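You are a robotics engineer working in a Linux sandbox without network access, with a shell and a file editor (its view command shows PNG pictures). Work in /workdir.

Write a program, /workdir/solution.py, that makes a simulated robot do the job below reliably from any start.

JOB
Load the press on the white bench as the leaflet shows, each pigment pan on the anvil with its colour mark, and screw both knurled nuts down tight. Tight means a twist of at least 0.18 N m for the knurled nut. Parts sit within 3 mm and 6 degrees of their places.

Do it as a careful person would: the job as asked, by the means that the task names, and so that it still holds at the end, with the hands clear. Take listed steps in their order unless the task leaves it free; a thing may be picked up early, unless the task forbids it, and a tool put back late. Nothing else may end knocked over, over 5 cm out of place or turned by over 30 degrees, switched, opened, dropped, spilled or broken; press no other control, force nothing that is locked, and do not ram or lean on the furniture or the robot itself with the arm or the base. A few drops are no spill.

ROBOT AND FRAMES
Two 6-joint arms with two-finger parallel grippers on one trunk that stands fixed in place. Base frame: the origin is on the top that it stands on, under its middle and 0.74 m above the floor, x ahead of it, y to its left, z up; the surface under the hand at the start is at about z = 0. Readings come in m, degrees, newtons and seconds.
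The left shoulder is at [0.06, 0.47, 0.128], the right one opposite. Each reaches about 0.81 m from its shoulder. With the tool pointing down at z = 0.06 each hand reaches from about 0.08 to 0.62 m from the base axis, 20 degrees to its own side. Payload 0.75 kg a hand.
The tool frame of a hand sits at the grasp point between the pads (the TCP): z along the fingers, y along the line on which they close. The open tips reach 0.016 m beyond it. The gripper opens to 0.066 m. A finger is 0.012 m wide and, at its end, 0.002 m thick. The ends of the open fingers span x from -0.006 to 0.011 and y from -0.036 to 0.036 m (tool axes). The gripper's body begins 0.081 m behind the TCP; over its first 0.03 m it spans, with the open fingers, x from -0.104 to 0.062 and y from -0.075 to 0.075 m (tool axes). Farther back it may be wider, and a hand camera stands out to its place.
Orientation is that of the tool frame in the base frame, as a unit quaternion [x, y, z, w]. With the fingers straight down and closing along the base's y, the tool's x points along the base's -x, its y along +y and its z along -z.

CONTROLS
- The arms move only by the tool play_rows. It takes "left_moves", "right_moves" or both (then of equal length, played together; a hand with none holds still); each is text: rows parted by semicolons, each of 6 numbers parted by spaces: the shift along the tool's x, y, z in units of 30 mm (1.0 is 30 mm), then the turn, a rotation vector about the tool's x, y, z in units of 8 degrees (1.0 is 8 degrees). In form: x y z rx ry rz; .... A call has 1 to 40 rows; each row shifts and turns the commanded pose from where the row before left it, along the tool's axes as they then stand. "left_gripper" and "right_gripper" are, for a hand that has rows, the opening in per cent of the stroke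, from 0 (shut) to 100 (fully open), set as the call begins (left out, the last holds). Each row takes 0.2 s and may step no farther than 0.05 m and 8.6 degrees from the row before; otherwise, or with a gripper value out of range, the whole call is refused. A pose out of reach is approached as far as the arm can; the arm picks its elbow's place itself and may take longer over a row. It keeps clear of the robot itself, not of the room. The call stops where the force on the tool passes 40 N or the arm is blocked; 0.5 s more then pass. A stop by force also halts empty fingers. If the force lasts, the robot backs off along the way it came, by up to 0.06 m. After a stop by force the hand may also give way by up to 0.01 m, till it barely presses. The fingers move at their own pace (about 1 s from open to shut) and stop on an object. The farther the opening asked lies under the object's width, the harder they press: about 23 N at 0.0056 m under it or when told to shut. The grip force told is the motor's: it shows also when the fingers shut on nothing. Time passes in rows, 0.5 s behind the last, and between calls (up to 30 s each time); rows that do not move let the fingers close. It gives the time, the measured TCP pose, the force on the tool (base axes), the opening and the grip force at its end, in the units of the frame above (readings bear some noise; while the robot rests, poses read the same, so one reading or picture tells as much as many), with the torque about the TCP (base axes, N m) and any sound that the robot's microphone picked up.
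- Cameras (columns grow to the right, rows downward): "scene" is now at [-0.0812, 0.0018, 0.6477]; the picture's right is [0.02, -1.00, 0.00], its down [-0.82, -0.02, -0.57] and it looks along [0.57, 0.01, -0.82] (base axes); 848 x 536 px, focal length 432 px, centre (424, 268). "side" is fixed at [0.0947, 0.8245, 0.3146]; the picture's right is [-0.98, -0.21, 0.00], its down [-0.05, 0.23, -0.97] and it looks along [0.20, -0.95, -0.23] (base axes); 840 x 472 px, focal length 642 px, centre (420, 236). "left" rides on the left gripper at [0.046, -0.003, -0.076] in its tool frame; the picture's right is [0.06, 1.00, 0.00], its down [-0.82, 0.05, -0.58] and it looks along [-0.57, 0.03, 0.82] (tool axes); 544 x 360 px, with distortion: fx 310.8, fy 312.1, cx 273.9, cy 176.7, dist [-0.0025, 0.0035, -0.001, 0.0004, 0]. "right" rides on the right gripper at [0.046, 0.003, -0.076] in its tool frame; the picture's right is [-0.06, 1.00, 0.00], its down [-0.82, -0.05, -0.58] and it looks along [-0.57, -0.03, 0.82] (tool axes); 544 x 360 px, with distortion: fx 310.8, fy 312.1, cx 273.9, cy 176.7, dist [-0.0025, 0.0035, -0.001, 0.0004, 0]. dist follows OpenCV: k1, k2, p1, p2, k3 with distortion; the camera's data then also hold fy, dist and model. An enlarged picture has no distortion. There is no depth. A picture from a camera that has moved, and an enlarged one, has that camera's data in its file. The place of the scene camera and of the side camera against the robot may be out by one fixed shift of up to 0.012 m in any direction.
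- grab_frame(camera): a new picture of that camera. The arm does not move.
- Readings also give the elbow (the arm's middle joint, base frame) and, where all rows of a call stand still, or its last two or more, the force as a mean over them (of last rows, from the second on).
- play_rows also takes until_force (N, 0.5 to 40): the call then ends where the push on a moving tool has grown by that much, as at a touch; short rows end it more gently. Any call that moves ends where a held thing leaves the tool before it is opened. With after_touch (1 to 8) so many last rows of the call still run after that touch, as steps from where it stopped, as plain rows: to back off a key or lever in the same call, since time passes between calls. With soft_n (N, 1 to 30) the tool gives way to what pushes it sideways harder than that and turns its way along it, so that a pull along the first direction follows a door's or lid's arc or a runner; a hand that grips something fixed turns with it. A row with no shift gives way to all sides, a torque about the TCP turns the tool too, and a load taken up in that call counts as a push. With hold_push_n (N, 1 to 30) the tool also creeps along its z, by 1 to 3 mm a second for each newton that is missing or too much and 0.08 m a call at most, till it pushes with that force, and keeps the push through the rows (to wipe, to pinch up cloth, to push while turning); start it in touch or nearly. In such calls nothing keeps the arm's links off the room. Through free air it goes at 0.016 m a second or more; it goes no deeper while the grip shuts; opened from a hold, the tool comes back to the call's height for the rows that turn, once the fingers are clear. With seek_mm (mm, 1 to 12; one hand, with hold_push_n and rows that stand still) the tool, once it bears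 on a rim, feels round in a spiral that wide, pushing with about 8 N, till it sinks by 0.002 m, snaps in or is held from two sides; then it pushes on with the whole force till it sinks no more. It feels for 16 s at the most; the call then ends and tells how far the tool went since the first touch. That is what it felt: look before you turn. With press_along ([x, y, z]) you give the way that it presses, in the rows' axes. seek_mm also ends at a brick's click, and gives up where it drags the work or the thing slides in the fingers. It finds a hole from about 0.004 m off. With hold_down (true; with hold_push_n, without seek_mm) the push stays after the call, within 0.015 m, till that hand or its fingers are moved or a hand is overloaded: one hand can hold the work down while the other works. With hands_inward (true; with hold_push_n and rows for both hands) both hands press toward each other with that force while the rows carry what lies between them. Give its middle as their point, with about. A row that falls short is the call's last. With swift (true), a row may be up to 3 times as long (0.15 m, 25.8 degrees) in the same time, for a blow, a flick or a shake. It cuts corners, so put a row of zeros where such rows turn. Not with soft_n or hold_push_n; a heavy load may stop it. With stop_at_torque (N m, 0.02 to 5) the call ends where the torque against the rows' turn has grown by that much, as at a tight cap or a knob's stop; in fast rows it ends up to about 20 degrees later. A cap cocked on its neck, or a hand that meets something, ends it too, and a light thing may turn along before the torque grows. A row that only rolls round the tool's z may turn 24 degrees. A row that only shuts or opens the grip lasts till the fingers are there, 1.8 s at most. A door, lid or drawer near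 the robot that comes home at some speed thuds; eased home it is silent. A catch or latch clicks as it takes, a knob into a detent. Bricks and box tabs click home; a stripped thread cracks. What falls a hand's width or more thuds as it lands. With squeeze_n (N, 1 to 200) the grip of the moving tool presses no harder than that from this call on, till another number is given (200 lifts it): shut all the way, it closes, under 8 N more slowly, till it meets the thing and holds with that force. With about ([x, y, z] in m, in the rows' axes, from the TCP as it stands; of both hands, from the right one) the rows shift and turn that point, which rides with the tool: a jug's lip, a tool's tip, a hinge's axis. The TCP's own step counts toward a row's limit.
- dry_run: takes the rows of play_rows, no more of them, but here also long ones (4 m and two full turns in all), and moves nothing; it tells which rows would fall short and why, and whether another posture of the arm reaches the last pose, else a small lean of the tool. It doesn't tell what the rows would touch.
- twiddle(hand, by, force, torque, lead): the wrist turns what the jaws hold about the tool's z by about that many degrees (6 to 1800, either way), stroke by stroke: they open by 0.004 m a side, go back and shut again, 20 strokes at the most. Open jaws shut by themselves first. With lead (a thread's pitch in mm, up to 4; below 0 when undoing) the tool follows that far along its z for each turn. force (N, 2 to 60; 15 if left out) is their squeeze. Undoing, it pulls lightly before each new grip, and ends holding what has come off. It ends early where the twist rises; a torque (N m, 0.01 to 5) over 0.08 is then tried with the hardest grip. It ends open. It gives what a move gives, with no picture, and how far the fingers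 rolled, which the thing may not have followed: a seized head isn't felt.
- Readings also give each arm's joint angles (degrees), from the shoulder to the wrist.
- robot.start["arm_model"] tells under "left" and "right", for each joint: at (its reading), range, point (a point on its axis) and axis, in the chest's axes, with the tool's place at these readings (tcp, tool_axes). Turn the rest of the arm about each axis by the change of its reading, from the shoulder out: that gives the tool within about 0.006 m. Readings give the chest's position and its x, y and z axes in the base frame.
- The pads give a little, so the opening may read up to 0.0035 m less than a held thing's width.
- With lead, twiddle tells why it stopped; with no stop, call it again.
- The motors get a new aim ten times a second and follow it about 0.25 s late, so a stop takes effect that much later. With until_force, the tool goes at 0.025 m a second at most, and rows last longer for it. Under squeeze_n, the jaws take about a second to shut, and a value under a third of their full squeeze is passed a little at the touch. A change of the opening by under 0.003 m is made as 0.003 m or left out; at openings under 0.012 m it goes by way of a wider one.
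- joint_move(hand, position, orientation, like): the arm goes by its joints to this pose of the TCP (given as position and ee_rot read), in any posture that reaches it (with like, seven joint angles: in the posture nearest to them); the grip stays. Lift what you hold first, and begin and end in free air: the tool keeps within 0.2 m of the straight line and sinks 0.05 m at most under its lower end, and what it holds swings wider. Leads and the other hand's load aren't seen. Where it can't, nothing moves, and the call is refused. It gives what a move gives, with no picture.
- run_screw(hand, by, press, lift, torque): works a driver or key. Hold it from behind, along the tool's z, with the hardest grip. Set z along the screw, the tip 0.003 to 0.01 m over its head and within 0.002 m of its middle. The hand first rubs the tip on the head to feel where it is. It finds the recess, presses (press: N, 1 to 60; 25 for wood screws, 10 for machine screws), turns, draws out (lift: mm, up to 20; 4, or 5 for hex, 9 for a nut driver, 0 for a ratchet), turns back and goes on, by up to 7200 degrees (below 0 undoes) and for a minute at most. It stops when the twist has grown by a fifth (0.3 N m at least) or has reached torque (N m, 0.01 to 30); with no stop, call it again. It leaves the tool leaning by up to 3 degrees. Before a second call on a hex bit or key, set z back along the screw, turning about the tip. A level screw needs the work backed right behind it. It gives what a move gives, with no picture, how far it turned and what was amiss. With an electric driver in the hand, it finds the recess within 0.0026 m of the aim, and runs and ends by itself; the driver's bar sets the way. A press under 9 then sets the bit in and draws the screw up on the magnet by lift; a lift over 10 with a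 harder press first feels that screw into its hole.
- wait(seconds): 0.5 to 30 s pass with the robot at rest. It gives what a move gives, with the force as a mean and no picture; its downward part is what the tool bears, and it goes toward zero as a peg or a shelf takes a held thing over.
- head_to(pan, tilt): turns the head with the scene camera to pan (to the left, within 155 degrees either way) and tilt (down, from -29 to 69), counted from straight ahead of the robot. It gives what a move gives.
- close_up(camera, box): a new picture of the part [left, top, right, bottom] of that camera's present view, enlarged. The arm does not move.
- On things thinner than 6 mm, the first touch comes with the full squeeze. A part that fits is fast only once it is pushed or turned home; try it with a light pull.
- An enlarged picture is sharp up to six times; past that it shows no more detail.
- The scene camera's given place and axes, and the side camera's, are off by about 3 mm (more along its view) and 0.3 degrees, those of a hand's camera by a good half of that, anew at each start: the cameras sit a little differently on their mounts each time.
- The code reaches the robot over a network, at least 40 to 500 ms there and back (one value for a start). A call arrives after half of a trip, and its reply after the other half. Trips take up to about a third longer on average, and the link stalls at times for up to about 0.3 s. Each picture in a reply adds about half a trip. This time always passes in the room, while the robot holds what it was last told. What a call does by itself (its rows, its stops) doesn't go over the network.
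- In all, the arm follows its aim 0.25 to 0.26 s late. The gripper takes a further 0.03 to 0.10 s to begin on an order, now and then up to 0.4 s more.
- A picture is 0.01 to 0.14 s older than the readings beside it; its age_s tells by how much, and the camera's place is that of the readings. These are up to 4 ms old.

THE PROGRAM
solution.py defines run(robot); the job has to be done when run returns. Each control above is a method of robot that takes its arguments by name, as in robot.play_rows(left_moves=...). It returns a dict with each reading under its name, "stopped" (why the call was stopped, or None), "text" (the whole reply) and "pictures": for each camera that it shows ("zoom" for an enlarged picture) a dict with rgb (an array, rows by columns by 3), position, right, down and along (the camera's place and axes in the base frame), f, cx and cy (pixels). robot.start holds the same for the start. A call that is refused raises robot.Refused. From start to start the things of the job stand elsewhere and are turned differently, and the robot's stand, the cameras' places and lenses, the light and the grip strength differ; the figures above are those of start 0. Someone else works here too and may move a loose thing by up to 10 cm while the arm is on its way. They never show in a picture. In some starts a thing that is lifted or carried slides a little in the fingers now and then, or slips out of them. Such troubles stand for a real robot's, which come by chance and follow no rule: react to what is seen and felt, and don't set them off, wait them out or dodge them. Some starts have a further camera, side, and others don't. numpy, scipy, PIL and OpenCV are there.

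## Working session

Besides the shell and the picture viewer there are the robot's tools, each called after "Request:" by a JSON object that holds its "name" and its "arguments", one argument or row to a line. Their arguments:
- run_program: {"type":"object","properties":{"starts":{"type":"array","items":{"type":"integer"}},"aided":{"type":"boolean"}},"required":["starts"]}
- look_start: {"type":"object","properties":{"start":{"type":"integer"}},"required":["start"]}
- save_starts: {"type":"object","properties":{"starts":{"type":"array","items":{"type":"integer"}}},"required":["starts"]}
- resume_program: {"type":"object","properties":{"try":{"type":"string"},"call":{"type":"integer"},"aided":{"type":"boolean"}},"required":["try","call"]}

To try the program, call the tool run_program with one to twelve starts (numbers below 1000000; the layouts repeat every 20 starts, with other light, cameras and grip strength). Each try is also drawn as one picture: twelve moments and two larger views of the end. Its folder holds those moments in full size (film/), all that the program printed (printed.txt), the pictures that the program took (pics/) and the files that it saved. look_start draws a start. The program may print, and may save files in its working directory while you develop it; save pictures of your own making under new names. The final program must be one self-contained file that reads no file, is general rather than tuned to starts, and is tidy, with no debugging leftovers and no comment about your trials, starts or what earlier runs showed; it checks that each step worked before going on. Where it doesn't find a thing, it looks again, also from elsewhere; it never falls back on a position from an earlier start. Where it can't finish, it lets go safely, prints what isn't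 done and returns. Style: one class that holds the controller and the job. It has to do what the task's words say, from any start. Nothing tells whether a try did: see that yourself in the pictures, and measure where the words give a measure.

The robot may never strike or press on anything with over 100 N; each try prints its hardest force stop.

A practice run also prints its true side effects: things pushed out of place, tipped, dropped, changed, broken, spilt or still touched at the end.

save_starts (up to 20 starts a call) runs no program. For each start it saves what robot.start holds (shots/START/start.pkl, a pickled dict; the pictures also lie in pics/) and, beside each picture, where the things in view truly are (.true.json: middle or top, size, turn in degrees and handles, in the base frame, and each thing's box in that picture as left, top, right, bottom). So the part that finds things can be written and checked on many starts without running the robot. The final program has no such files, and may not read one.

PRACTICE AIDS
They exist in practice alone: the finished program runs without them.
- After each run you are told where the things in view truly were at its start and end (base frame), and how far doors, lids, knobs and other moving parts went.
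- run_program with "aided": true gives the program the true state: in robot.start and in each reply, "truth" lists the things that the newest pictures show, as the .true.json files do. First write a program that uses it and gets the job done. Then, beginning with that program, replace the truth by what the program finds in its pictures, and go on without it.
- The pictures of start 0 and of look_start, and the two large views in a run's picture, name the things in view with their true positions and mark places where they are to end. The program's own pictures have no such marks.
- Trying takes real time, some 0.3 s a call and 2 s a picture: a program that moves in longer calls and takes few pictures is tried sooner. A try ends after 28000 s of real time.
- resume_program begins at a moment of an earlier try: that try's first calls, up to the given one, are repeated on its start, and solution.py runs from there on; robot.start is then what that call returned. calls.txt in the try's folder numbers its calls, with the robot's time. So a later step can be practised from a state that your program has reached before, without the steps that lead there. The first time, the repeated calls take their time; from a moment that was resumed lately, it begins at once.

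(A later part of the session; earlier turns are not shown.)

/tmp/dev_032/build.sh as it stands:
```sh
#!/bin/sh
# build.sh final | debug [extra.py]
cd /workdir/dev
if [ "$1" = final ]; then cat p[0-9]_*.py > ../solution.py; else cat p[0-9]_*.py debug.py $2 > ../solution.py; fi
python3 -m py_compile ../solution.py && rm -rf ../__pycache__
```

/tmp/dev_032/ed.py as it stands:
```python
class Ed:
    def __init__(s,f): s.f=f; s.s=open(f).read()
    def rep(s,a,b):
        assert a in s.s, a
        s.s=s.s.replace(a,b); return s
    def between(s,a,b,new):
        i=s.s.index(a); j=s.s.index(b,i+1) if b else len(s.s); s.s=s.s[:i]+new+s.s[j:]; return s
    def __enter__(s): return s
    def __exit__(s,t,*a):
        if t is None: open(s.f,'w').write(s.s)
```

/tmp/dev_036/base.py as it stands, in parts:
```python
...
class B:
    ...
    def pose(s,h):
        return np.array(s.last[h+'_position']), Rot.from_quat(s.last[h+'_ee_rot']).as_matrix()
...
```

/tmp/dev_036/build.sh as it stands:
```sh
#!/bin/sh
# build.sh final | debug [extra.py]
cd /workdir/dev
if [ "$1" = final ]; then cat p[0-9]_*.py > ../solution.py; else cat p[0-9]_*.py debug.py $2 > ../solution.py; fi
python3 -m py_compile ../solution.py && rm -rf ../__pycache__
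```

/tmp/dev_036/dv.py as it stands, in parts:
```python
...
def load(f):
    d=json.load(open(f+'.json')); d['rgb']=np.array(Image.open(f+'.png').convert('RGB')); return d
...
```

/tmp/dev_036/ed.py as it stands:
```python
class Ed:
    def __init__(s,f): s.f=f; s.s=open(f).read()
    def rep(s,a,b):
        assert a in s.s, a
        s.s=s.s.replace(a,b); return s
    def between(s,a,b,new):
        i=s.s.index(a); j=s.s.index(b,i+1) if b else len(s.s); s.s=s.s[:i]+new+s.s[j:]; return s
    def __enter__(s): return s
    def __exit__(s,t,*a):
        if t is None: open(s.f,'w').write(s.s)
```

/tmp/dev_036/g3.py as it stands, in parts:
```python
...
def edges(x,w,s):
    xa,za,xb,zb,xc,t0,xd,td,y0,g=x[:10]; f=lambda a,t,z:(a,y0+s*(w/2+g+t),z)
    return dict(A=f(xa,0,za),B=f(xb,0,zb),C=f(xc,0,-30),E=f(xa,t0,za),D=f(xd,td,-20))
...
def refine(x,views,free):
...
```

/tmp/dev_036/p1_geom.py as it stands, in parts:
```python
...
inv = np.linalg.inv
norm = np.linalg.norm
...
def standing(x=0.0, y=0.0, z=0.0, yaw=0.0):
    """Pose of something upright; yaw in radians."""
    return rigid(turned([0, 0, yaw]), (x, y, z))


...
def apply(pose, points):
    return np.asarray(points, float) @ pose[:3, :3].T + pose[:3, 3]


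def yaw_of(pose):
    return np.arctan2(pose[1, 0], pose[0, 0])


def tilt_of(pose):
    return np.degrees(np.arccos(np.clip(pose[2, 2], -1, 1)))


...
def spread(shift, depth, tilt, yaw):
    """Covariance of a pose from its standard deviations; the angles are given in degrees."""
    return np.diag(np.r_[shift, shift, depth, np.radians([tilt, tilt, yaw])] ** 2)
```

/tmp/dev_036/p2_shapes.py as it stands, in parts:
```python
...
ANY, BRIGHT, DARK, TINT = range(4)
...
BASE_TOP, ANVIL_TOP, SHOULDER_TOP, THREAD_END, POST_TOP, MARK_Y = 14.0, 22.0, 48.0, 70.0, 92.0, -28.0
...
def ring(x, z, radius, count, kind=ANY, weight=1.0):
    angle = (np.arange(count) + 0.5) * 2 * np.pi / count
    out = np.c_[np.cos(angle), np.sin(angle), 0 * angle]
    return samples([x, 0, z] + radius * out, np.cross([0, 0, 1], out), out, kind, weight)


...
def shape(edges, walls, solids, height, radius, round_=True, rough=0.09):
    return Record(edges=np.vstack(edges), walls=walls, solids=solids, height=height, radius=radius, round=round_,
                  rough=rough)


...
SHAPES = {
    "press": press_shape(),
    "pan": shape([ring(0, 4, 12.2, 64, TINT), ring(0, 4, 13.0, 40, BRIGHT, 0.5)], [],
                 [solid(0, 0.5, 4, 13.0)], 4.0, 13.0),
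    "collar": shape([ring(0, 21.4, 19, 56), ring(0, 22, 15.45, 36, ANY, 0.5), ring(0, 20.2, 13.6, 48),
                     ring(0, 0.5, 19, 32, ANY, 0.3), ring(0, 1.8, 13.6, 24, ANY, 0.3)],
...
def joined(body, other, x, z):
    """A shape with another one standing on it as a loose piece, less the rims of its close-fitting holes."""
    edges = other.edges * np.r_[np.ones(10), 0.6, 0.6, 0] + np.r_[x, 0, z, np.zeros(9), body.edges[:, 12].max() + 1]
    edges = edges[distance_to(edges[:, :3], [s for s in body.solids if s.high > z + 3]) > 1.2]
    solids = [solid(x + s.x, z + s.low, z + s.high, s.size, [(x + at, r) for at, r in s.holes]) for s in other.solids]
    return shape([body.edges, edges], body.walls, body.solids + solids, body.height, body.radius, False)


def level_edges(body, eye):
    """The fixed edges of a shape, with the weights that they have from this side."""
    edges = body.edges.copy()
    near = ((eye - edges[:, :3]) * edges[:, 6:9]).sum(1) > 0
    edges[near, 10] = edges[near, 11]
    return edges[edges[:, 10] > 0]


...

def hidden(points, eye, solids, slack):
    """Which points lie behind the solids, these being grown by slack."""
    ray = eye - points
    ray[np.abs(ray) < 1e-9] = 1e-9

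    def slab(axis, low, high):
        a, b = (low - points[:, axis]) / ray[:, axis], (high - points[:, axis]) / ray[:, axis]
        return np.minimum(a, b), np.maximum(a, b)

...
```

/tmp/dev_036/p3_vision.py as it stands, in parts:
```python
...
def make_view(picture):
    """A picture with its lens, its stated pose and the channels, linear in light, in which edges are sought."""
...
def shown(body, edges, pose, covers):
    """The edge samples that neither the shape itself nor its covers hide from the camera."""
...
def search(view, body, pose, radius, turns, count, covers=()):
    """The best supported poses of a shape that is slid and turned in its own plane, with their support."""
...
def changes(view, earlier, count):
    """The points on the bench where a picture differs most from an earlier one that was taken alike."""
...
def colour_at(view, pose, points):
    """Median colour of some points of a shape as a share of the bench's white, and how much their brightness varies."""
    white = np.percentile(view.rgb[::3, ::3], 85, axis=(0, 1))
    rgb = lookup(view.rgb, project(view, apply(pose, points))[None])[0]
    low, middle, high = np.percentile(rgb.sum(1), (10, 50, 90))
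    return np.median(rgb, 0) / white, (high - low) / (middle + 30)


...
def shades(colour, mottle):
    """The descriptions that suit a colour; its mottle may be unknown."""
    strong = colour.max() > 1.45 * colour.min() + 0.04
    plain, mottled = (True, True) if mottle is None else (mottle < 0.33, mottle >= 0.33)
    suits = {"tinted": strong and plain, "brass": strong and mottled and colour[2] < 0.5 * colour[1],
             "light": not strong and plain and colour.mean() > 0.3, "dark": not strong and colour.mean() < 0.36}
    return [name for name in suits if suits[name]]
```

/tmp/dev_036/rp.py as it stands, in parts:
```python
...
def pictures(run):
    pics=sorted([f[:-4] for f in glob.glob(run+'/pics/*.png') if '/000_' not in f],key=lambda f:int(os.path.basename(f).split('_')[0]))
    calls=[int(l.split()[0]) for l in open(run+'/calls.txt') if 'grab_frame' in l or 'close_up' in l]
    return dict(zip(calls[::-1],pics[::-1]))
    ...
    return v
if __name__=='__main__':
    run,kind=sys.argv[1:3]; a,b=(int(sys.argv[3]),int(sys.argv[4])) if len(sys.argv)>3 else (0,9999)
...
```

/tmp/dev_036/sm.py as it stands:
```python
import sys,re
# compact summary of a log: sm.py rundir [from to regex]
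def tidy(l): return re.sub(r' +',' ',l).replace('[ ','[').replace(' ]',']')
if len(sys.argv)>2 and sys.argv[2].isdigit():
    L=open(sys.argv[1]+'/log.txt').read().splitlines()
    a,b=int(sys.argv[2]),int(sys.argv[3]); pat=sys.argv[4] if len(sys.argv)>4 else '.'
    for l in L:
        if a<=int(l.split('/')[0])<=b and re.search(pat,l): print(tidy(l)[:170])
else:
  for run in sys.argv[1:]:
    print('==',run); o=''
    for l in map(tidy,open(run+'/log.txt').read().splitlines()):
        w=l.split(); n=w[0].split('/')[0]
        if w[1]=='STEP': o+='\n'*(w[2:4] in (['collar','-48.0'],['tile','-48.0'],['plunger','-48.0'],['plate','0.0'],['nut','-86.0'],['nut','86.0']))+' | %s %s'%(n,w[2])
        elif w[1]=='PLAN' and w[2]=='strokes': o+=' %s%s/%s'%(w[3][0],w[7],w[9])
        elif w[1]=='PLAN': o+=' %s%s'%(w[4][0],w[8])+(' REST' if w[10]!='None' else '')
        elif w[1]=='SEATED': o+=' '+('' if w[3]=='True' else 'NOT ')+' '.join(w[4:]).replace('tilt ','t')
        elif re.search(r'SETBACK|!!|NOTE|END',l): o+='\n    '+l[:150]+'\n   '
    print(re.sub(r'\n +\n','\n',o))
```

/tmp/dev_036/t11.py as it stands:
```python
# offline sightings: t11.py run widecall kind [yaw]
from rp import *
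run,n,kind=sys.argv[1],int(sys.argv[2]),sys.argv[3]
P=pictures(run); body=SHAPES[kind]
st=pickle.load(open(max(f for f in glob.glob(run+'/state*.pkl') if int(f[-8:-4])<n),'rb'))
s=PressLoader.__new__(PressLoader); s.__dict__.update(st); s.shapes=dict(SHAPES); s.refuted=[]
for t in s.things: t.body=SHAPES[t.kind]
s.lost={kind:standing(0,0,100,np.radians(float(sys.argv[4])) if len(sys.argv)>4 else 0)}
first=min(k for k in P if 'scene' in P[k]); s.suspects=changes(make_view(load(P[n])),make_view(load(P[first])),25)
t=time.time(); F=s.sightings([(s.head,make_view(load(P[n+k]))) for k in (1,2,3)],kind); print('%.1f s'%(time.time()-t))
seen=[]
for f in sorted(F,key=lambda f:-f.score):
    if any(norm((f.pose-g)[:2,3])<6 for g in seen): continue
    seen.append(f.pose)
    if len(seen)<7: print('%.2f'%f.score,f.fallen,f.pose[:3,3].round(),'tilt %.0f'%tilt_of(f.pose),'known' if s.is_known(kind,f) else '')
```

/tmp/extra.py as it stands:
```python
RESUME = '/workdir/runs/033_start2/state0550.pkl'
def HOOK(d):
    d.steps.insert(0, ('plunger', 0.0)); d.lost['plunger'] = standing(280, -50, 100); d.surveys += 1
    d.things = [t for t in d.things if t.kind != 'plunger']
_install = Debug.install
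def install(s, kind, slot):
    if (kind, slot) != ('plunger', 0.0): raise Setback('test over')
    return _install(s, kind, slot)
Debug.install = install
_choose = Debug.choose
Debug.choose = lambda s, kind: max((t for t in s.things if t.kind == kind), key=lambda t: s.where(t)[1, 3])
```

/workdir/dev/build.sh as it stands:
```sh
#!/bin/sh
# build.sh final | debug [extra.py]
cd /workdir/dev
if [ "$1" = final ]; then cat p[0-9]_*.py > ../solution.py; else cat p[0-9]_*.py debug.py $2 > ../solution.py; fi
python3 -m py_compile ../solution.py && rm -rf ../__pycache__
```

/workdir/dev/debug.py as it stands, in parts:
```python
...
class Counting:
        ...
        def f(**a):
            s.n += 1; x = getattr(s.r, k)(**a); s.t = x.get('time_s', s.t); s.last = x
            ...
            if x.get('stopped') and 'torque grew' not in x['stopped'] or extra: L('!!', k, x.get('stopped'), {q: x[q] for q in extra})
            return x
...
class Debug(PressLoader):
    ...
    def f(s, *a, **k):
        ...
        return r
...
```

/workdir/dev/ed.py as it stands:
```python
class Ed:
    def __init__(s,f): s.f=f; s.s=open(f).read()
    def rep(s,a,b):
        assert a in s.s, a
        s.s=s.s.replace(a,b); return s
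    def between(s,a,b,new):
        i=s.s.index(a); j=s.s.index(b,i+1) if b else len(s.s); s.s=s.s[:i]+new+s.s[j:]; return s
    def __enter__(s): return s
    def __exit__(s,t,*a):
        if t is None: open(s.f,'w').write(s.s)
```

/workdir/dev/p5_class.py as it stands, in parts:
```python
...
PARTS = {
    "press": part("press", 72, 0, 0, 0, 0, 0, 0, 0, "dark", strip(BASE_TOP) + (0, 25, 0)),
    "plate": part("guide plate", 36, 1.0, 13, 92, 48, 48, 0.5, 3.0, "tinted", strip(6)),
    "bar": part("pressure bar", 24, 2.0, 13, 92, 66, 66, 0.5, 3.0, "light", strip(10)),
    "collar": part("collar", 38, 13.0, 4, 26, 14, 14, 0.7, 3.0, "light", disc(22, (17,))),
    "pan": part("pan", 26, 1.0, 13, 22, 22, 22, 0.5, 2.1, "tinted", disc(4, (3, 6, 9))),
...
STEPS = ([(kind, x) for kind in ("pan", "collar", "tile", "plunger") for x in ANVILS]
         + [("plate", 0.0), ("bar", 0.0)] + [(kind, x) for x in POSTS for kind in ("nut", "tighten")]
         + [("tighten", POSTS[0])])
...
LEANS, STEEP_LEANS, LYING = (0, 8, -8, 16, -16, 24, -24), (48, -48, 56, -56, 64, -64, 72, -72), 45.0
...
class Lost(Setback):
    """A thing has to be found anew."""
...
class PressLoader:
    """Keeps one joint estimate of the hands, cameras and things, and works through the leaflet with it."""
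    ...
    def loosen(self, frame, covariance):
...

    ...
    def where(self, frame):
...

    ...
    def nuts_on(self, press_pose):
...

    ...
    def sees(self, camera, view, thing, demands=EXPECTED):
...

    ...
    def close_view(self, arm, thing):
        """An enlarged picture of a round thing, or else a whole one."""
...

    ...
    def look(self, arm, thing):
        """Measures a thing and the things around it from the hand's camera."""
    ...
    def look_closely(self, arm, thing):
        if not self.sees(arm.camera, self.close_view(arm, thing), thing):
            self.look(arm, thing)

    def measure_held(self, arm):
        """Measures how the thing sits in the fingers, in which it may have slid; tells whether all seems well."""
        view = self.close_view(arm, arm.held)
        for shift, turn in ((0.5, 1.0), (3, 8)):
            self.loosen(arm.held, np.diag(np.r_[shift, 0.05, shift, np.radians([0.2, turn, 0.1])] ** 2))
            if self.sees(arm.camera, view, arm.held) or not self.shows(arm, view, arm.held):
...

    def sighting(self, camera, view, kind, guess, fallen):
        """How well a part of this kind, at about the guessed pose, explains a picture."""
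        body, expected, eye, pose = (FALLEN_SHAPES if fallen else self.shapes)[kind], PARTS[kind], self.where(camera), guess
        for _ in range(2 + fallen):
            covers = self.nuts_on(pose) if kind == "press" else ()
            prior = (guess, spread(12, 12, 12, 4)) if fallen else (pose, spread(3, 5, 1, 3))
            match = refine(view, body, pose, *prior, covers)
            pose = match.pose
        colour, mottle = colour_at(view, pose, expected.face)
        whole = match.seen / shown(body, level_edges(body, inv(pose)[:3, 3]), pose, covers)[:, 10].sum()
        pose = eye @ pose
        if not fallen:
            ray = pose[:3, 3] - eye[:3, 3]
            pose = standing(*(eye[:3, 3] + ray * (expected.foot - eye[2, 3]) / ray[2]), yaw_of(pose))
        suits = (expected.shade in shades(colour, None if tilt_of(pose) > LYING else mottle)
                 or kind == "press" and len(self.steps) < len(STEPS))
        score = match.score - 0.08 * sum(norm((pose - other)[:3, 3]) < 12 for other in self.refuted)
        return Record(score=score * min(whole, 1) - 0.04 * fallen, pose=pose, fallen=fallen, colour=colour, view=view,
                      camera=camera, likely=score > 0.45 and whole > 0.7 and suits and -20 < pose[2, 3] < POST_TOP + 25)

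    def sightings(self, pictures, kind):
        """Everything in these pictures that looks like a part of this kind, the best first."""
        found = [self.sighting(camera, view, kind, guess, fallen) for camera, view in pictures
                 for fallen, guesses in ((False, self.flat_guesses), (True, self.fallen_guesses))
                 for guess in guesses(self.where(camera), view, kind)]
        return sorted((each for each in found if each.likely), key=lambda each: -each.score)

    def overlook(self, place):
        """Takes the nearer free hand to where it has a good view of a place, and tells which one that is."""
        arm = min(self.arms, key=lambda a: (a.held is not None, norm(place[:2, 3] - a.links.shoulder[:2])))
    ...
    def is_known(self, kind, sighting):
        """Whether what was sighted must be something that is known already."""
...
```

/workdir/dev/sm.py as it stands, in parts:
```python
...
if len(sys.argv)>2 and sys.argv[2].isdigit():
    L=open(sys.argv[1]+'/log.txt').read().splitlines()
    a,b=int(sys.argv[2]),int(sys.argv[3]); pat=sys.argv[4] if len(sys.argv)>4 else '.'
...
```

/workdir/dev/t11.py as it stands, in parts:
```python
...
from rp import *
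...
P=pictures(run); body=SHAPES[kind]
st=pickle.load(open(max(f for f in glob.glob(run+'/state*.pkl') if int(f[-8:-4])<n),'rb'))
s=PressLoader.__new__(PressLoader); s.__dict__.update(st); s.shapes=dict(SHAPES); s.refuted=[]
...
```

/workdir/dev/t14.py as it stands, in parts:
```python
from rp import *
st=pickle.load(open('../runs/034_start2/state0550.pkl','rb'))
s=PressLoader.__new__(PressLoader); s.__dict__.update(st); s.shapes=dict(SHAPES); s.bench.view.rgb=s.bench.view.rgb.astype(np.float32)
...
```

View /tmp/m.png

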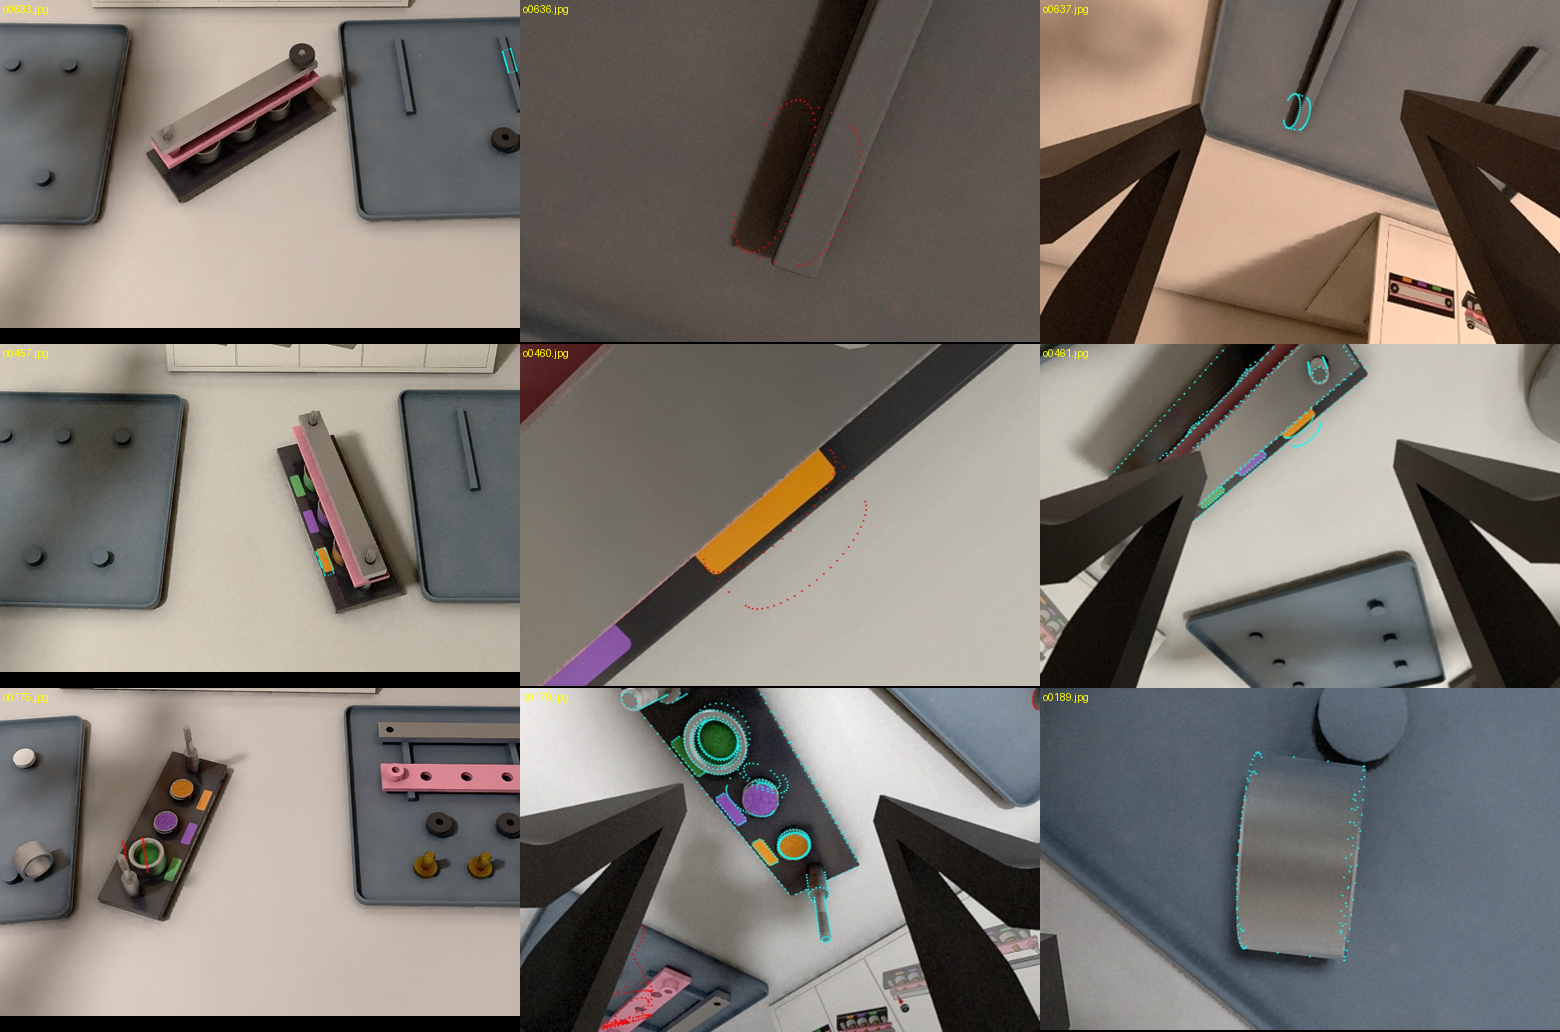

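```bash
cd /workdir/dev; for a in "037_start35 630 nut" "037_start38 454 nut" "037_start28 172 collar" "037_start28 183 collar"; do set -- $a; echo "== $a"; python3 t11.py ../runs/$1 $2 $3; done 2>&1 | head -50; grep -l "NOTE found" ../runs/03[0-7]*/log.txt | while read f; do grep -H "NOTE found" $f | sed 's/..\/runs\///; s/\/log.txt//' ; done | cut -c1-110 | grep -E ", ([3-9][0-9]|1[0-9][0-9])\)" | head -40
```

```text
== 037_start35 630 nut
9.2 s
0.79 True [ 415. -299.   30.] tilt 116 
0.78 True [ 425. -298.   32.] tilt 116 
0.77 False [ 303. -266.    4.] tilt 0 known
0.75 True [ 351. -302.   27.] tilt 116 
0.63 True [ 373. -178.   28.] tilt 106 
0.62 True [ 414. -178.   25.] tilt 106 
== 037_start38 454 nut
9.2 s
0.81 True [205. -64.  24.] tilt 100 
0.79 False [ 210. -335.    4.] tilt 0 
0.77 True [297. -37.  22.] tilt 99 
0.75 False [ 263. -336.    4.] tilt 0 known
0.74 True [258. -51.  11.] tilt 99 
0.73 True [ 281. -115.    5.] tilt 107 
== 037_start28 172 collar
7.5 s
0.76 False [313. 440.   4.] tilt 0 known
0.75 False [266. 138.   4.] tilt 0 known
0.54 True [278. 139. -17.] tilt 7 known
0.46 True [292. 151.  16.] tilt 93 
0.43 True [300. 154.   5.] tilt 95 
== 037_start28 183 collar
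7.2 s
0.76 False [313. 440.   4.] tilt 0 known
0.75 False [266. 138.   4.] tilt 0 known
0.58 True [309. 104.  15.] tilt 106 
0.52 True [276. 137. -13.] tilt 9 known
0.47 True [293. 152.  13.] tilt 93 
0.43 True [316. 131.  39.] tilt 94 
033_start2:170/365 NOTE found [('collar', [248, 185, 19], 92)]
033_start2:511/1088 NOTE found [('plunger', [268, -13, 9], 69)]
033_start2:522/1110 NOTE found [('plunger', [280, 22, 9], 83)]
033_start2:534/1136 NOTE found [('plunger', [280, 22, 9], 83)]
033_start2:546/1161 NOTE found [('plunger', [308, 6, 30], 72)]
033_start5:284/610 NOTE found [('plunger', [147, 5, 65], 92)]
033_start5:308/656 NOTE found [('plunger', [149, 4, 58], 91)]
034_start2:556/1183 NOTE found [('plunger', [216, -349, 4], 0), ('plunger', [225, -125, 15], 109)]
034_start2:566/1212 NOTE found [('plunger', [234, -127, -2], 101)]
034_start2:576/1241 NOTE found [('plunger', [225, -125, 16], 109)]
034_start2:586/1268 NOTE found [('plunger', [235, -127, -5], 102)]
034_start2:596/1295 NOTE found [('plunger', [226, -125, 15], 109)]
034_start2:606/1322 NOTE found [('plunger', [256, 6, 34], 100)]
034_start2:616/1352 NOTE found [('plunger', [232, -126, 1], 101)]
034_start2:626/1380 NOTE found [('plunger', [226, -125, 14], 109)]
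034_start2:643/1436 NOTE found [('plunger', [226, -126, 17], 108)]
034_start2:679/1532 NOTE found [('plunger', [267, 4, 21], 108)]
034_start2:712/1623 NOTE found [('plunger', [221, -130, 25], 110)]
035_start2:556/1183 NOTE found [('plunger', [216, -349, 4], 0), ('plunger', [225, -125, 15], 109)]
037_start28:175/356 NOTE found [('collar', [299, 154, 5], 95)]
037_start28:186/393 NOTE found [('collar', [270, 272, 17], 92)]
037_start35:633/1531 NOTE found [('nut', [410, -300, 28], 116)]
037_start35:684/1717 NOTE found [('nut', [428, -295, 33], 116)]
037_start35:709/1780 NOTE found [('nut', [395, -293, 33], 116)]
037_start38:457/894 NOTE found [('nut', [206, -65, 23], 100)]
```

```bash
cd /workdir/dev; cat > t15.py <<'E'
# offline sighting regression
from rp import *
from multiprocessing import Pool
C=[('037_start35',630,'nut',(303,-266)),('037_start38',454,'nut',(210,-335)),('037_start28',172,'collar',(268,271)),('037_start28',183,'collar',(268,271)),
   ('033_start2',167,'collar',(248,185)),('034_start2',553,'plunger',(228,-126)),('036_start21',355,'tile',(135,0)),('036_start21',375,'tile',(126,22)),('036_start21',92,'pan',(218,116)),('037_start35',235,'tile',(420,325)),('037_start27',761,'nut',(268,-225)),('037_start34',111,'collar',(267,280))]
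def one(c):
    run,n,kind,xy=c; run='../runs/'+run; cv2.setNumThreads(1)
    P=pictures(run)
    while 'scene' not in P.get(n,''): n-=1
    st=pickle.load(open(max(f for f in glob.glob(run+'/state*.pkl') if int(f[-8:-4])<n),'rb'))
    s=PressLoader.__new__(PressLoader); s.__dict__.update(st); s.shapes=dict(SHAPES); s.refuted=[]
    for t in s.things: t.body=SHAPES[t.kind]
    s.things=[t for t in s.things if not (t.kind==kind and norm(t.pose[:2,3]-xy)<15)]
    s.lost={kind:standing(0,0,100,0)}
    first=min(k for k in P if 'scene' in P[k]); s.suspects=changes(make_view(load(P[n])),make_view(load(P[first])),25)
    near=min(norm(p[:2]-xy) for p in s.suspects)
    F=[f for f in s.sightings([(s.head,make_view(load(P[n+k]))) for k in (1,2,3)],kind) if not s.is_known(kind,f)]
    mid=lambda f:apply(f.pose,(0,0,SHAPES[kind].height/2))[:2]
    fmt=lambda f:'%.2f%s%s t%.0f'%(f.score,'F' if f.fallen else '',f.pose[:3,3].round().astype(int).tolist(),tilt_of(f.pose))
    return '%s %d %s susp%.0f TRUE %s | FALSE %s'%(run[8:],n,kind,near,'; '.join([fmt(f) for f in F if norm(mid(f)-xy)<22][:2]),'; '.join([fmt(f) for f in F if norm(mid(f)-xy)>=22][:2]))
if __name__=='__main__':
    for l in Pool(4).map(one,C): print(l)
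E
nproc; time python3 t15.py
```

```text
2multiprocessing.pool.RemoteTraceback: 
"""
Traceback (most recent call last):
  File "/workdir/dev/t15.py", line 16, in one
    near=min(norm(p[:2]-xy) for p in s.suspects)
ValueError: min() iterable argument is empty
"""

The above exception was the direct cause of the following exception:

Traceback (most recent call last):
  File "/workdir/dev/t15.py", line 22, in <module>
    for l in Pool(4).map(one,C): print(l)
             ~~~~~~~~~~~^^^^^^^
ValueError: min() iterable argument is empty

real	0m41.237s
user	1m17.407s
sys	0m1.081s
```

```bash
cd /workdir/dev; python3 - <<'E'
from ed import Ed
with Ed('t15.py') as e:
    e.rep("first=min(k for k in P if 'scene' in P[k]); s.suspects=changes(make_view(load(P[n])),make_view(load(P[first])),25)",
          "P0=pictures(run.replace('034_','033_')); first=min(k for k in P0 if 'scene' in P0[k]); s.suspects=changes(make_view(load(P[n])),make_view(load(P0[first])),25)")
    e.rep("for p in s.suspects)","for p in s.suspects+[np.ones(3)*999])")
    e.rep("Pool(4).map(one,C)","Pool(2).imap(one,C)")
E
time python3 t15.py
```

```text
037_start35 630 nut susp61 TRUE 0.77[303, -266, 4] t0; 0.76[303, -266, 4] t0 | FALSE 0.79F[415, -299, 30] t116; 0.79F[413, -300, 28] t116
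037_start38 454 nut susp17 TRUE 0.79[210, -335, 4] t0; 0.76F[209, -334, 6] t0 | FALSE 0.81F[205, -64, 24] t100; 0.77F[297, -37, 22] t99
037_start28 172 collar susp5 TRUE  | FALSE 0.46F[292, 151, 16] t93; 0.43F[300, 154, 5] t95
037_start28 183 collar susp5 TRUE  | FALSE 0.58F[309, 104, 15] t106; 0.58F[311, 105, 11] t105
033_start2 160 collar susp1108 TRUE  | FALSE 0.78[460, 361, 4] t0
034_start2 553 plunger susp19 TRUE 0.69F[225, -125, 16] t109; 0.68F[225, -125, 15] t109 | FALSE 0.81[216, -349, 4] t0; 0.48F[257, 6, 30] t99
036_start21 355 tile susp17 TRUE 0.71F[132, -3, -7] t18; 0.70[125, -2, 10] t0 | FALSE 0.56F[430, 248, -10] t50; 0.54F[426, 252, -6] t51
036_start21 375 tile susp13 TRUE 0.71F[125, 22, -2] t8; 0.71F[124, 22, -1] t9 | FALSE 0.56F[439, 235, -18] t50; 0.56F[431, 242, -10] t51
036_start21 92 pan susp9 TRUE 0.92[216, 115, 13] t0; 0.92[216, 115, 13] t0 | FALSE 
037_start35 235 tile susp80 TRUE 0.85[420, 325, 10] t0 | FALSE 0.66F[492, 155, 22] t46; 0.62F[492, 165, 23] t46
037_start27 761 nut susp46 TRUE 0.76[269, -225, 4] t0; 0.75[268, -226, 4] t0 | FALSE 0.67F[404, -250, 43] t65; 0.63F[278, 146, 8] t97
037_start34 111 collar susp10 TRUE 0.73[267, 280, 4] t0; 0.72[267, 280, 4] t0 | FALSE 0.54F[326, 50, -4] t100; 0.51F[369, 73, 1] t102
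real	0m37.669s
user	1m12.795s
sys	0m0.840s
```

```bash
cd /workdir/dev; python3 - <<'E'
from ed import Ed
with Ed('p2_shapes.py') as e:
    e.between("# A plunger on its side is told","def joined(",'''# On its side a part is known by its whole outline, and a plunger is told from its shadow by its colour.
FALLEN_SHAPES = dict(
    SHAPES,
    collar=shape([SHAPES["collar"].edges], [(0, 1, 21, 19, 20, ANY)], SHAPES["collar"].solids, 22.0, 19.0),
    nut=shape([SHAPES["nut"].edges, ring(0, 0.3, 7.5, 32)], [(0, 6, 14, 14.1, 16, ANY), (0, 0, 5, 7.5, 8, ANY)],
              SHAPES["nut"].solids, 15.0, 14.4, rough=0.25),
    plunger=shape([ring(0, 7.7, 12.6, 36, ANY, 0.7), ring(0, 0.5, 12.6, 36, ANY, 0.7), ring(0, 33, 4.0, 12, TINT),
                   ring(0, 30.2, 6.1, 12, ANY, 0.5)], [(0, 10, 30, 6.0, 14, TINT), (0, 0, 8, 12.5, 6, TINT)],
                  SHAPES["plunger"].solids, 33.0, 12.5),
)


''')
E
grep -n "def joined" p2_shapes.py; sed -n '/On its side/,/def joined/p' p2_shapes.py | tail -5; cat ed.py; grep -n "scene\|zoom" ../runs/033_start2/calls.txt | head -3; grep -E "SURVEY" ../runs/033_start2/log.txt | head -4
```

```text
109:def joined(body, other, x, z):
                  SHAPES["plunger"].solids, 33.0, 12.5),
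)


def joined(body, other, x, z):
class Ed:
    def __init__(s,f): s.f=f; s.s=open(f).read()
    def rep(s,a,b):
        assert a in s.s, a
        s.s=s.s.replace(a,b); return s
    def between(s,a,b,new):
        i=s.s.index(a); j=s.s.index(b,i+1) if b else len(s.s); s.s=s.s[:i]+new+s.s[j:]; return s
    def __enter__(s): return s
    def __exit__(s,t,*a):
        if t is None: open(s.f,'w').write(s.s)
14/28 SURVEY
151/327 SURVEY
282/620 SURVEY
306/665 SURVEY
```

```bash
cd /workdir/dev; python3 - <<'E'
from ed import Ed
with Ed('p2_shapes.py') as e:
    e.rep('''def hidden(points, eye''','''def flank(body, eye):
    """Points on that side of a round part which faces the eye."""
    _, low, high, radius, *_ = body.walls[0]
    return [(*(radius * eye[:2] / norm(eye[:2])), z) for z in np.linspace(low, high, 9)]


def hidden(points, eye''')
with Ed('p5_class.py') as e:
    e.between("    def sighting(self","    def sightings(self",'''    def sighting(self, camera, view, kind, guess, fallen):
        """How well a part of this kind, at about the guessed pose, explains a picture."""
        body, expected = (FALLEN_SHAPES if fallen else self.shapes)[kind], PARTS[kind]
        eye, seen = self.where(camera), guess
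        for _ in range(2 + fallen):
            covers = self.nuts_on(seen) if kind == "press" else ()
            prior = (guess, spread(12, 12, 12, 4)) if fallen else (seen, spread(3, 5, 1, 3))
            match = refine(view, body, seen, *prior, covers)
            seen = match.pose
        pose, towards = eye @ seen, inv(seen)[:3, 3]
        if not fallen:
            ray = pose[:3, 3] - eye[:3, 3]
            pose = standing(*(eye[:3, 3] + ray * (expected.foot - eye[2, 3]) / ray[2]), yaw_of(pose))
        if tilt_of(pose) <= LYING:
            colour, mottle = colour_at(view, seen, expected.face)
        elif body.round and body.walls:
            colour, mottle = colour_at(view, seen, flank(body, towards))[0], None
        else:
            return None
        suits = expected.shade in shades(colour, mottle) or kind == "press" and len(self.steps) < len(STEPS)
        whole = match.seen / shown(body, level_edges(body, towards), seen, covers)[:, 10].sum()
        score = match.score - 0.08 * sum(norm((pose - other)[:3, 3]) < 15 for other in self.refuted)
        if 'DIAG' in globals(): DIAG(locals())
        if not (score > 0.45 and whole > 0.7 and suits and -20 < pose[2, 3] < POST_TOP + 25):
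            return None
        return Record(score=score * min(whole, 1) - 0.12 * fallen, pose=pose, fallen=fallen, colour=colour,
                      camera=camera, view=view)

''')
    e.rep("return sorted((each for each in found if each.likely), key","return sorted(filter(None, found), key")
with Ed('t15.py') as e:
    e.rep("('033_start2',167,","('033_start2',157,")
    e.rep("    near=min(","""    D=[]
    if len(sys.argv)>1: PressLoader.sighting.__globals__['DIAG']=lambda l: norm(apply(l['pose'],(0,0,SHAPES[kind].height/2))[:2]-xy)<25 and print('   %.2f whole %.2f'%(l['score'],l['whole']),l['fallen'],l['suits'],l['colour'].round(2).tolist(),l['pose'][:3,3].round(),'t%.0f'%tilt_of(l['pose']))
    near=min(""")
    e.rep("Pool(2).imap(one,C)","Pool(2).imap(one,[C[int(a)] for a in sys.argv[1:]] or C)")
E
python3 t15.py; python3 t15.py 2 | head -20
```

```text
037_start35 630 nut susp61 TRUE 0.77[303, -266, 4] t0; 0.76[303, -266, 4] t0 | FALSE 0.52F[231, 122, 79] t79; 0.52[428, -38, 4] t0
037_start38 454 nut susp17 TRUE 0.79[210, -335, 4] t0; 0.66F[210, -336, 3] t1 | FALSE 0.53F[227, -73, 12] t103; 0.45F[334, -102, -6] t106
037_start28 172 collar susp5 TRUE 0.52F[266, 269, 23] t92; 0.52F[267, 270, 22] t92 | FALSE 
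037_start28 183 collar susp5 TRUE 0.51F[268, 270, 21] t93; 0.51F[267, 269, 23] t92 | FALSE 
033_start2 154 collar susp2 TRUE 0.65F[244, 166, 17] t90; 0.65F[244, 166, 18] t90 | FALSE 0.41F[437, 215, -2] t98
034_start2 553 plunger susp19 TRUE 0.61F[225, -125, 16] t109; 0.60F[225, -125, 15] t109 | FALSE 0.81[216, -349, 4] t0
036_start21 355 tile susp17 TRUE 0.70[125, -2, 10] t0; 0.63F[132, -3, -7] t18 | FALSE 0.48[189, 218, 10] t0; 0.46[500, -631, 10] t0
036_start21 375 tile susp13 TRUE 0.66[119, 21, 10] t0; 0.63F[125, 22, -2] t8 | FALSE 0.48[189, 218, 10] t0; 0.36F[199, 229, -20] t26
036_start21 92 pan susp9 TRUE 0.92[216, 115, 13] t0; 0.92[216, 115, 13] t0 | FALSE 
037_start35 235 tile susp80 TRUE 0.85[420, 325, 10] t0 | FALSE 
037_start27 761 nut susp46 TRUE 0.76[269, -225, 4] t0; 0.75[268, -226, 4] t0 | FALSE 0.50[457, 13, 4] t0; 0.50F[456, 233, -6] t108
037_start34 111 collar susp10 TRUE 0.73[267, 280, 4] t0; 0.72[267, 280, 4] t0 | FALSE 0.45F[405, 94, 17] t100; 0.41F[405, 94, 17] t100
037_start28 172 collar susp5 TRUE 0.52F[266, 269, 23] t92; 0.52F[267, 270, 22] t92 | FALSE 
```

```bash
cd /workdir/dev; python3 - <<'E'
from ed import Ed
with Ed('p5_class.py') as e:
    e.rep("        if 'DIAG' in globals(): DIAG(locals())\n","")
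    e.rep('''        self.look(arm, thing)
        self.look_closely(arm, thing)
        if tilt_of(thing.pose) > LYING:
''','''        self.look(arm, thing)
        self.loosen(thing, spread(2, 2, 2, 1))
        if (not self.sees(arm.camera, self.close_view(arm, thing), thing)
                or apply(thing.pose, thing.body.edges[:, :3])[:, 2].min() < -10):
            raise Lost(thing)
        if tilt_of(thing.pose) > LYING:
''')
E
python3 sm.py ../runs/037_start32 474 640 'lower|SEATED|see bar|insert|held|NOTE|SETB|PLAN|slide' | cut -c1-130 | head -70
```

```text
474/1028 SEATED plate True [0.5 -0.2 -1.1] tilt 0.3
474/1028 PLAN bar 0.0 right cost 2.7 lean 16 rest None 0.0s
476/1035 see bar ok 0.89/98/2 [0.9 -0.2 -1. -0.1 -0.6 0.4] sd [2.7 2.6 1.1 0.5 0.5 1.1]
479/1042 see bar ok 0.88/99/0 [0.3 0.2 -0.3 -0.1 -0.1 0.1] sd [1.1 0.7 0.9 0.4 0.3 0.2]
484/1055 see bar ok 0.85/91/1 [-0.6 -0.2 0. -0.2 -0.1 -0.] sd [0.8 0.6 0.8 1. 1.4 1.5]
484/1055 held [-1.5 -0.2 0.9 0. 15.8 -0.]
490/1066 insert
494/1075 see bar ok 0.78/91/1 [-0.8 0. 0.2 0.2 -0.1 0.1] sd [0.9 0.1 0.6 0.6 1. 0.1]
494/1075 held [-0.9 -0.2 0.6 -0.2 15.7 -0.1]
499/1088 lower 2.5
502/1092 lower -> -1.9
503/1092 see bar ok 0.77/90/1 [-0.9 -0. 0.1 0. -0.2 0.] sd [0.9 0.1 0.6 0.5 1. 0.1]
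503/1092 held [-0. -0.2 0.4 -0.2 15.5 -0.1]
503/1092 slide_down
503/1092 lower 3 9
512/1104 lower -> 3.8
513/1106 lower 3 9
522/1118 lower -> 3.8
523/1119 lower 3 9
531/1130 lower -> 0.3
531/1130 lower 3.5 12 0
531/1130 lower -> 0.3
535/1133 see bar ok 0.67/74/5 [1. -0.7 3.1 -0.2 2.8 0.4] sd [1.6 1.5 1.6 3. 3. 1.]
535/1133 SEATED bar False [-1.2 0.7 2.4] tilt 2.8
535/1133 PLAN bar 0.0 left cost 0.1 lean 0 rest None 0.0s
538/1147 see bar ok 0.71/88/8 [-3.3 -0.4 -1.6 -0. 0.9 -0.3] sd [2.5 2.2 1.1 1.2 0.5 1.1]
542/1156 see bar ok 0.75/87/6 [0.9 0.3 -1.5 -0.2 0.8 0.1] sd [1.2 0.6 0.9 1. 0.4 0.2]
547/1166 see bar ok 0.75/91/2 [1.1 0.3 -0.5 -0. 0.7 -0.1] sd [0.8 0.6 0.8 1. 1.4 1.5]
547/1166 held [-0.9 0.3 -0.7 0.1 0.3 0.1]
552/1176 insert
556/1185 see bar ok 0.75/91/1 [0.6 -0. -0.5 -0.3 0.1 -0.1] sd [0.8 0.1 0.7 0.6 1. 0.1]
556/1185 held [-1.4 0.3 -0.4 0.3 0.4 0.1]
564/1206 lower 2.5
568/1211 lower -> 4.5
568/1211 SETBACK the pressure bar has not found both posts
571/1216 see bar ok 0.78/92/1 [0.6 -0. -0.1 0.1 -0.2 0.] sd [0.8 0.1 0.7 0.6 1. 0.1]
571/1216 held [-1.9 0.3 -0.4 0.2 0.2 0.1]
576/1226 insert
579/1233 see bar ok 0.74/93/1 [0.8 0. -0.3 -0.1 0.1 -0.1] sd [0.8 0.1 0.7 0.5 1. 0.1]
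579/1233 held [-2.7 0.3 -0.2 0.3 0.4 0.1]
587/1253 lower 2.5
591/1259 lower -> 4.1
591/1259 SETBACK the pressure bar has not found both posts
594/1263 see bar ok 0.79/93/0 [-0. -0. -0. 0. 0.1 0.1] sd [0.8 0.1 0.7 0.5 1. 0.1]
594/1263 held [-2.7 0.3 -0.1 0.3 0.5 0.1]
599/1274 insert
602/1280 see bar ok 0.73/93/5 [0.3 -0.2 0.9 0.1 0.8 0.1] sd [0.8 0.1 0.7 0.4 1. 0.1]
602/1280 held [-3.4 0.2 -0.7 0.3 1.2 0.]
608/1296 lower 2.5
611/1300 lower -> 0.3
612/1300 see bar ok 0.75/94/0 [0.2 -0.1 0.1 -0. 0. 0.] sd [0.8 0.1 0.7 0.4 1. 0.1]
612/1300 held [-3.6 0.2 -0.8 0.3 1.2 -0.]
612/1300 slide_down
612/1300 lower 3 9
621/1312 lower -> 0.1
621/1312 lower 3.5 12 0
621/1312 lower -> 0.1
625/1316 see bar ok 0.76/109/2 [-0.1 -0.8 -1.3 -3. -0.2 -0.2] sd [1.5 1.5 1.7 3. 3. 1.]
625/1316 SEATED bar True [-0.2 -0.8 -0.9] tilt 3.0
625/1316 PLAN nut -86.0 right cost 0.1 lean 0 rest [150. 0.] 1.3s
637/1350 held [0. -0.2 -0. -0. -0. -0.1]
640/1356 lower 2.5
```

```bash
cd /workdir/dev; sh build.sh final; cd ..; awk 'length>120 {print FILENAME": "FNR": "length": "$0}' dev/p[0-9]_*.py; python3 -m pyflakes solution.py 2>&1 | head; python3 - <<'E'
import ast,re,collections
src=open('/workdir/solution.py').read(); t=ast.parse(src)
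words=collections.Counter(re.findall(r'[A-Za-z_]\w*',src))
names=set()
for n in ast.walk(t):
    if isinstance(n,(ast.FunctionDef,ast.ClassDef)): names.add(n.name)
    if isinstance(n,ast.Name) and isinstance(n.ctx,ast.Store): names.add(n.id)
    if isinstance(n,ast.Attribute) and isinstance(n.ctx,ast.Store): names.add(n.attr)
    if isinstance(n,ast.arg): names.add(n.arg)
    if isinstance(n,ast.keyword) and n.arg: names.add(n.arg)
print([n for n in names if words[n]<2])
for f in ast.walk(t):
    if isinstance(f,ast.FunctionDef):
        st={n.id for n in ast.walk(f) if isinstance(n,ast.Name) and isinstance(n.ctx,ast.Store)}|{a.arg for a in f.args.args}
        ld={n.id for n in ast.walk(f) if isinstance(n,ast.Name) and isinstance(n.ctx,ast.Load)}
        if st-ld-{'_','self'}: print(f.name,st-ld-{'_','self'})
E
```

```text
dev/p2_shapes.py: 74: 124:     edges = [outline(0, 0, 9.9, (99.9, 11.9), (50, 10), ANY, (1, 0.25)), outline(0, 0, 0.2, (100, 12), (50, 10), ANY, 0.75)]
dev/p3_vision.py: 79: 122:                   weights=edges[:, 10], pieces=edges[:, 12], depth=float(np.median(points[:, 2])) if len(points) else 1.0)
dev/p3_vision.py: 233: 121:             starts += search(view, body, pose @ standing(z=rise * sigma[2]), 3.5 * sigma[:2].max() + 2, turns, 2, covers)
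dev/p3_vision.py: 237: 121:     fits = [refine(view, body, start, pose, covariance, covers, 1.0 if body.round else 1.5) for start in [pose] + starts]
dev/p3_vision.py: 269: 132:     return spread(0.6 * blur, 0.6 * blur, (200 if body.round else 50) * share, 30 * share) + np.outer(ray, ray) * (1.6 * share) ** 2
dev/p4_hand.py: 42: 123:     shoulder = np.arctan2(ray[2], norm(ray[:2])) + np.arctan2(links.fore * sin(bend), links.upper + links.fore * cos(bend))
dev/p5_class.py: 41: 124: SHIFTS = ((0, 0), (1.2, 0), (-1.2, 0), (0, 1), (0, -1), (2, 0.6), (-2, -0.6), (0, 0), (2, -0.6), (-2, 0.6), (1, 0), (-1, 0))
dev/p5_class.py: 186: 121:         return rigid(Rotation.from_quat(reply[name + "_ee_rot"]).as_matrix(), np.array(reply[name + "_position"]) * 1000)
dev/p5_class.py: 532: 121:         places += [self.slot_pose(slot, PARTS[kind].seat) for each, slot in set(STEPS) - set(self.steps) if each == kind]
dev/p5_class.py: 561: 127:         thing = self.new_thing(kind, sighting.pose, None, spread(10, 10, 8, 3) if sighting.fallen else spread(10, 0.2, 0.1, 3))
dev/p5_class.py: 639: 121:         _, high_pitch, high_roll = posture(arm.links, within_reach(arm.links, raised(read, 150 - read[2, 3]), EASY_BEND))
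dev/p5_class.py: 791: 124:         places = [place for place in (arm.held.rest, arm.held.origin) if place is not None] or self.resting_places(arm.held)
dev/p5_class.py: 934: 125:         self.move(arm, [arm.pose] * 4 + [raised(pose, 10) for pose in [arm.pose] + way_back], nut.part.width + SPARE_OPENING)
python3.13: No module named pyflakes
['borderMode', 'stop_at_torque', 'run', 'initial']
```

```bash
cd /workdir/dev; for r in ../runs/037_start* ../runs/036_start*; do python3 - $r <<'E'
import sys,re
L=open(sys.argv[1]+'/log.txt').read().splitlines()
o=[];free=[];cur=[]
for l in L:
    if ' sweep' in l: cur.append(float(re.search(r'T (-?[\d.]+)',l).group(1)))
    if 'stroke from' in l:
        if l.split()[-2]=='True' and l.split()[-1]=='True': o.append(' '.join('%.0f'%(100*x) for x in cur[-5:]))
        elif l.split()[-1]=='False': free+=cur
        cur=[]
free.sort()
print(sys.argv[1][8:],'free med %.2f max %.2f |'%(free[len(free)//2],free[-1]),' | '.join(o))
E
done
```

```text
037_start27 free med 0.05 max 0.31 | -3 -8 7 27 42 | 18 29 31 29 39 | -2 -5 2 26 39
037_start28 free med 0.04 max 0.11 | 26 26 35 38 42 | 26 27 26 35 40 | -2 10 22 39
037_start32 free med 0.06 max 0.12 | 21 19 29 27 42 | 20 21 29 33 40 | 1 -1 13 36 44
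037_start34 free med 0.04 max 0.37 | -3 -3 15 26 39 | 26 28 31 35 39 | -5 -9 12 26 41
037_start35 free med 0.03 max 0.13 | 24 30 34 37 45 | 25 25 31 32 40 | 1 -9 13 30 49
037_start38 free med 0.05 max 0.19 | 21 20 31 33 44 | 23 25 28 33 41 | 36 44
036_start21 free med 0.06 max 0.21 | 17 26 24 36 40 | 19 27 29 33 40 | 3 -14 11 31 41
036_start22 free med 0.04 max 0.15 | 22 23 31 34 39 | 20 22 33 38 41 | 33 45
036_start25 free med 0.05 max 0.14 | 21 23 25 34 40 | -0 -8 6 29 43 | 35 46
036_start29 free med 0.05 max 0.11 | 23 34 33 37 47 | 21 26 31 37 50 | 31 41
036_start30 free med 0.04 max 0.13 | 33 22 33 37 38 | 23 27 30 35 41 | 41
036_start31 free med 0.07 max 0.14 | 23 28 29 32 41 | 24 32 33 35 42 | 26 28 43
```

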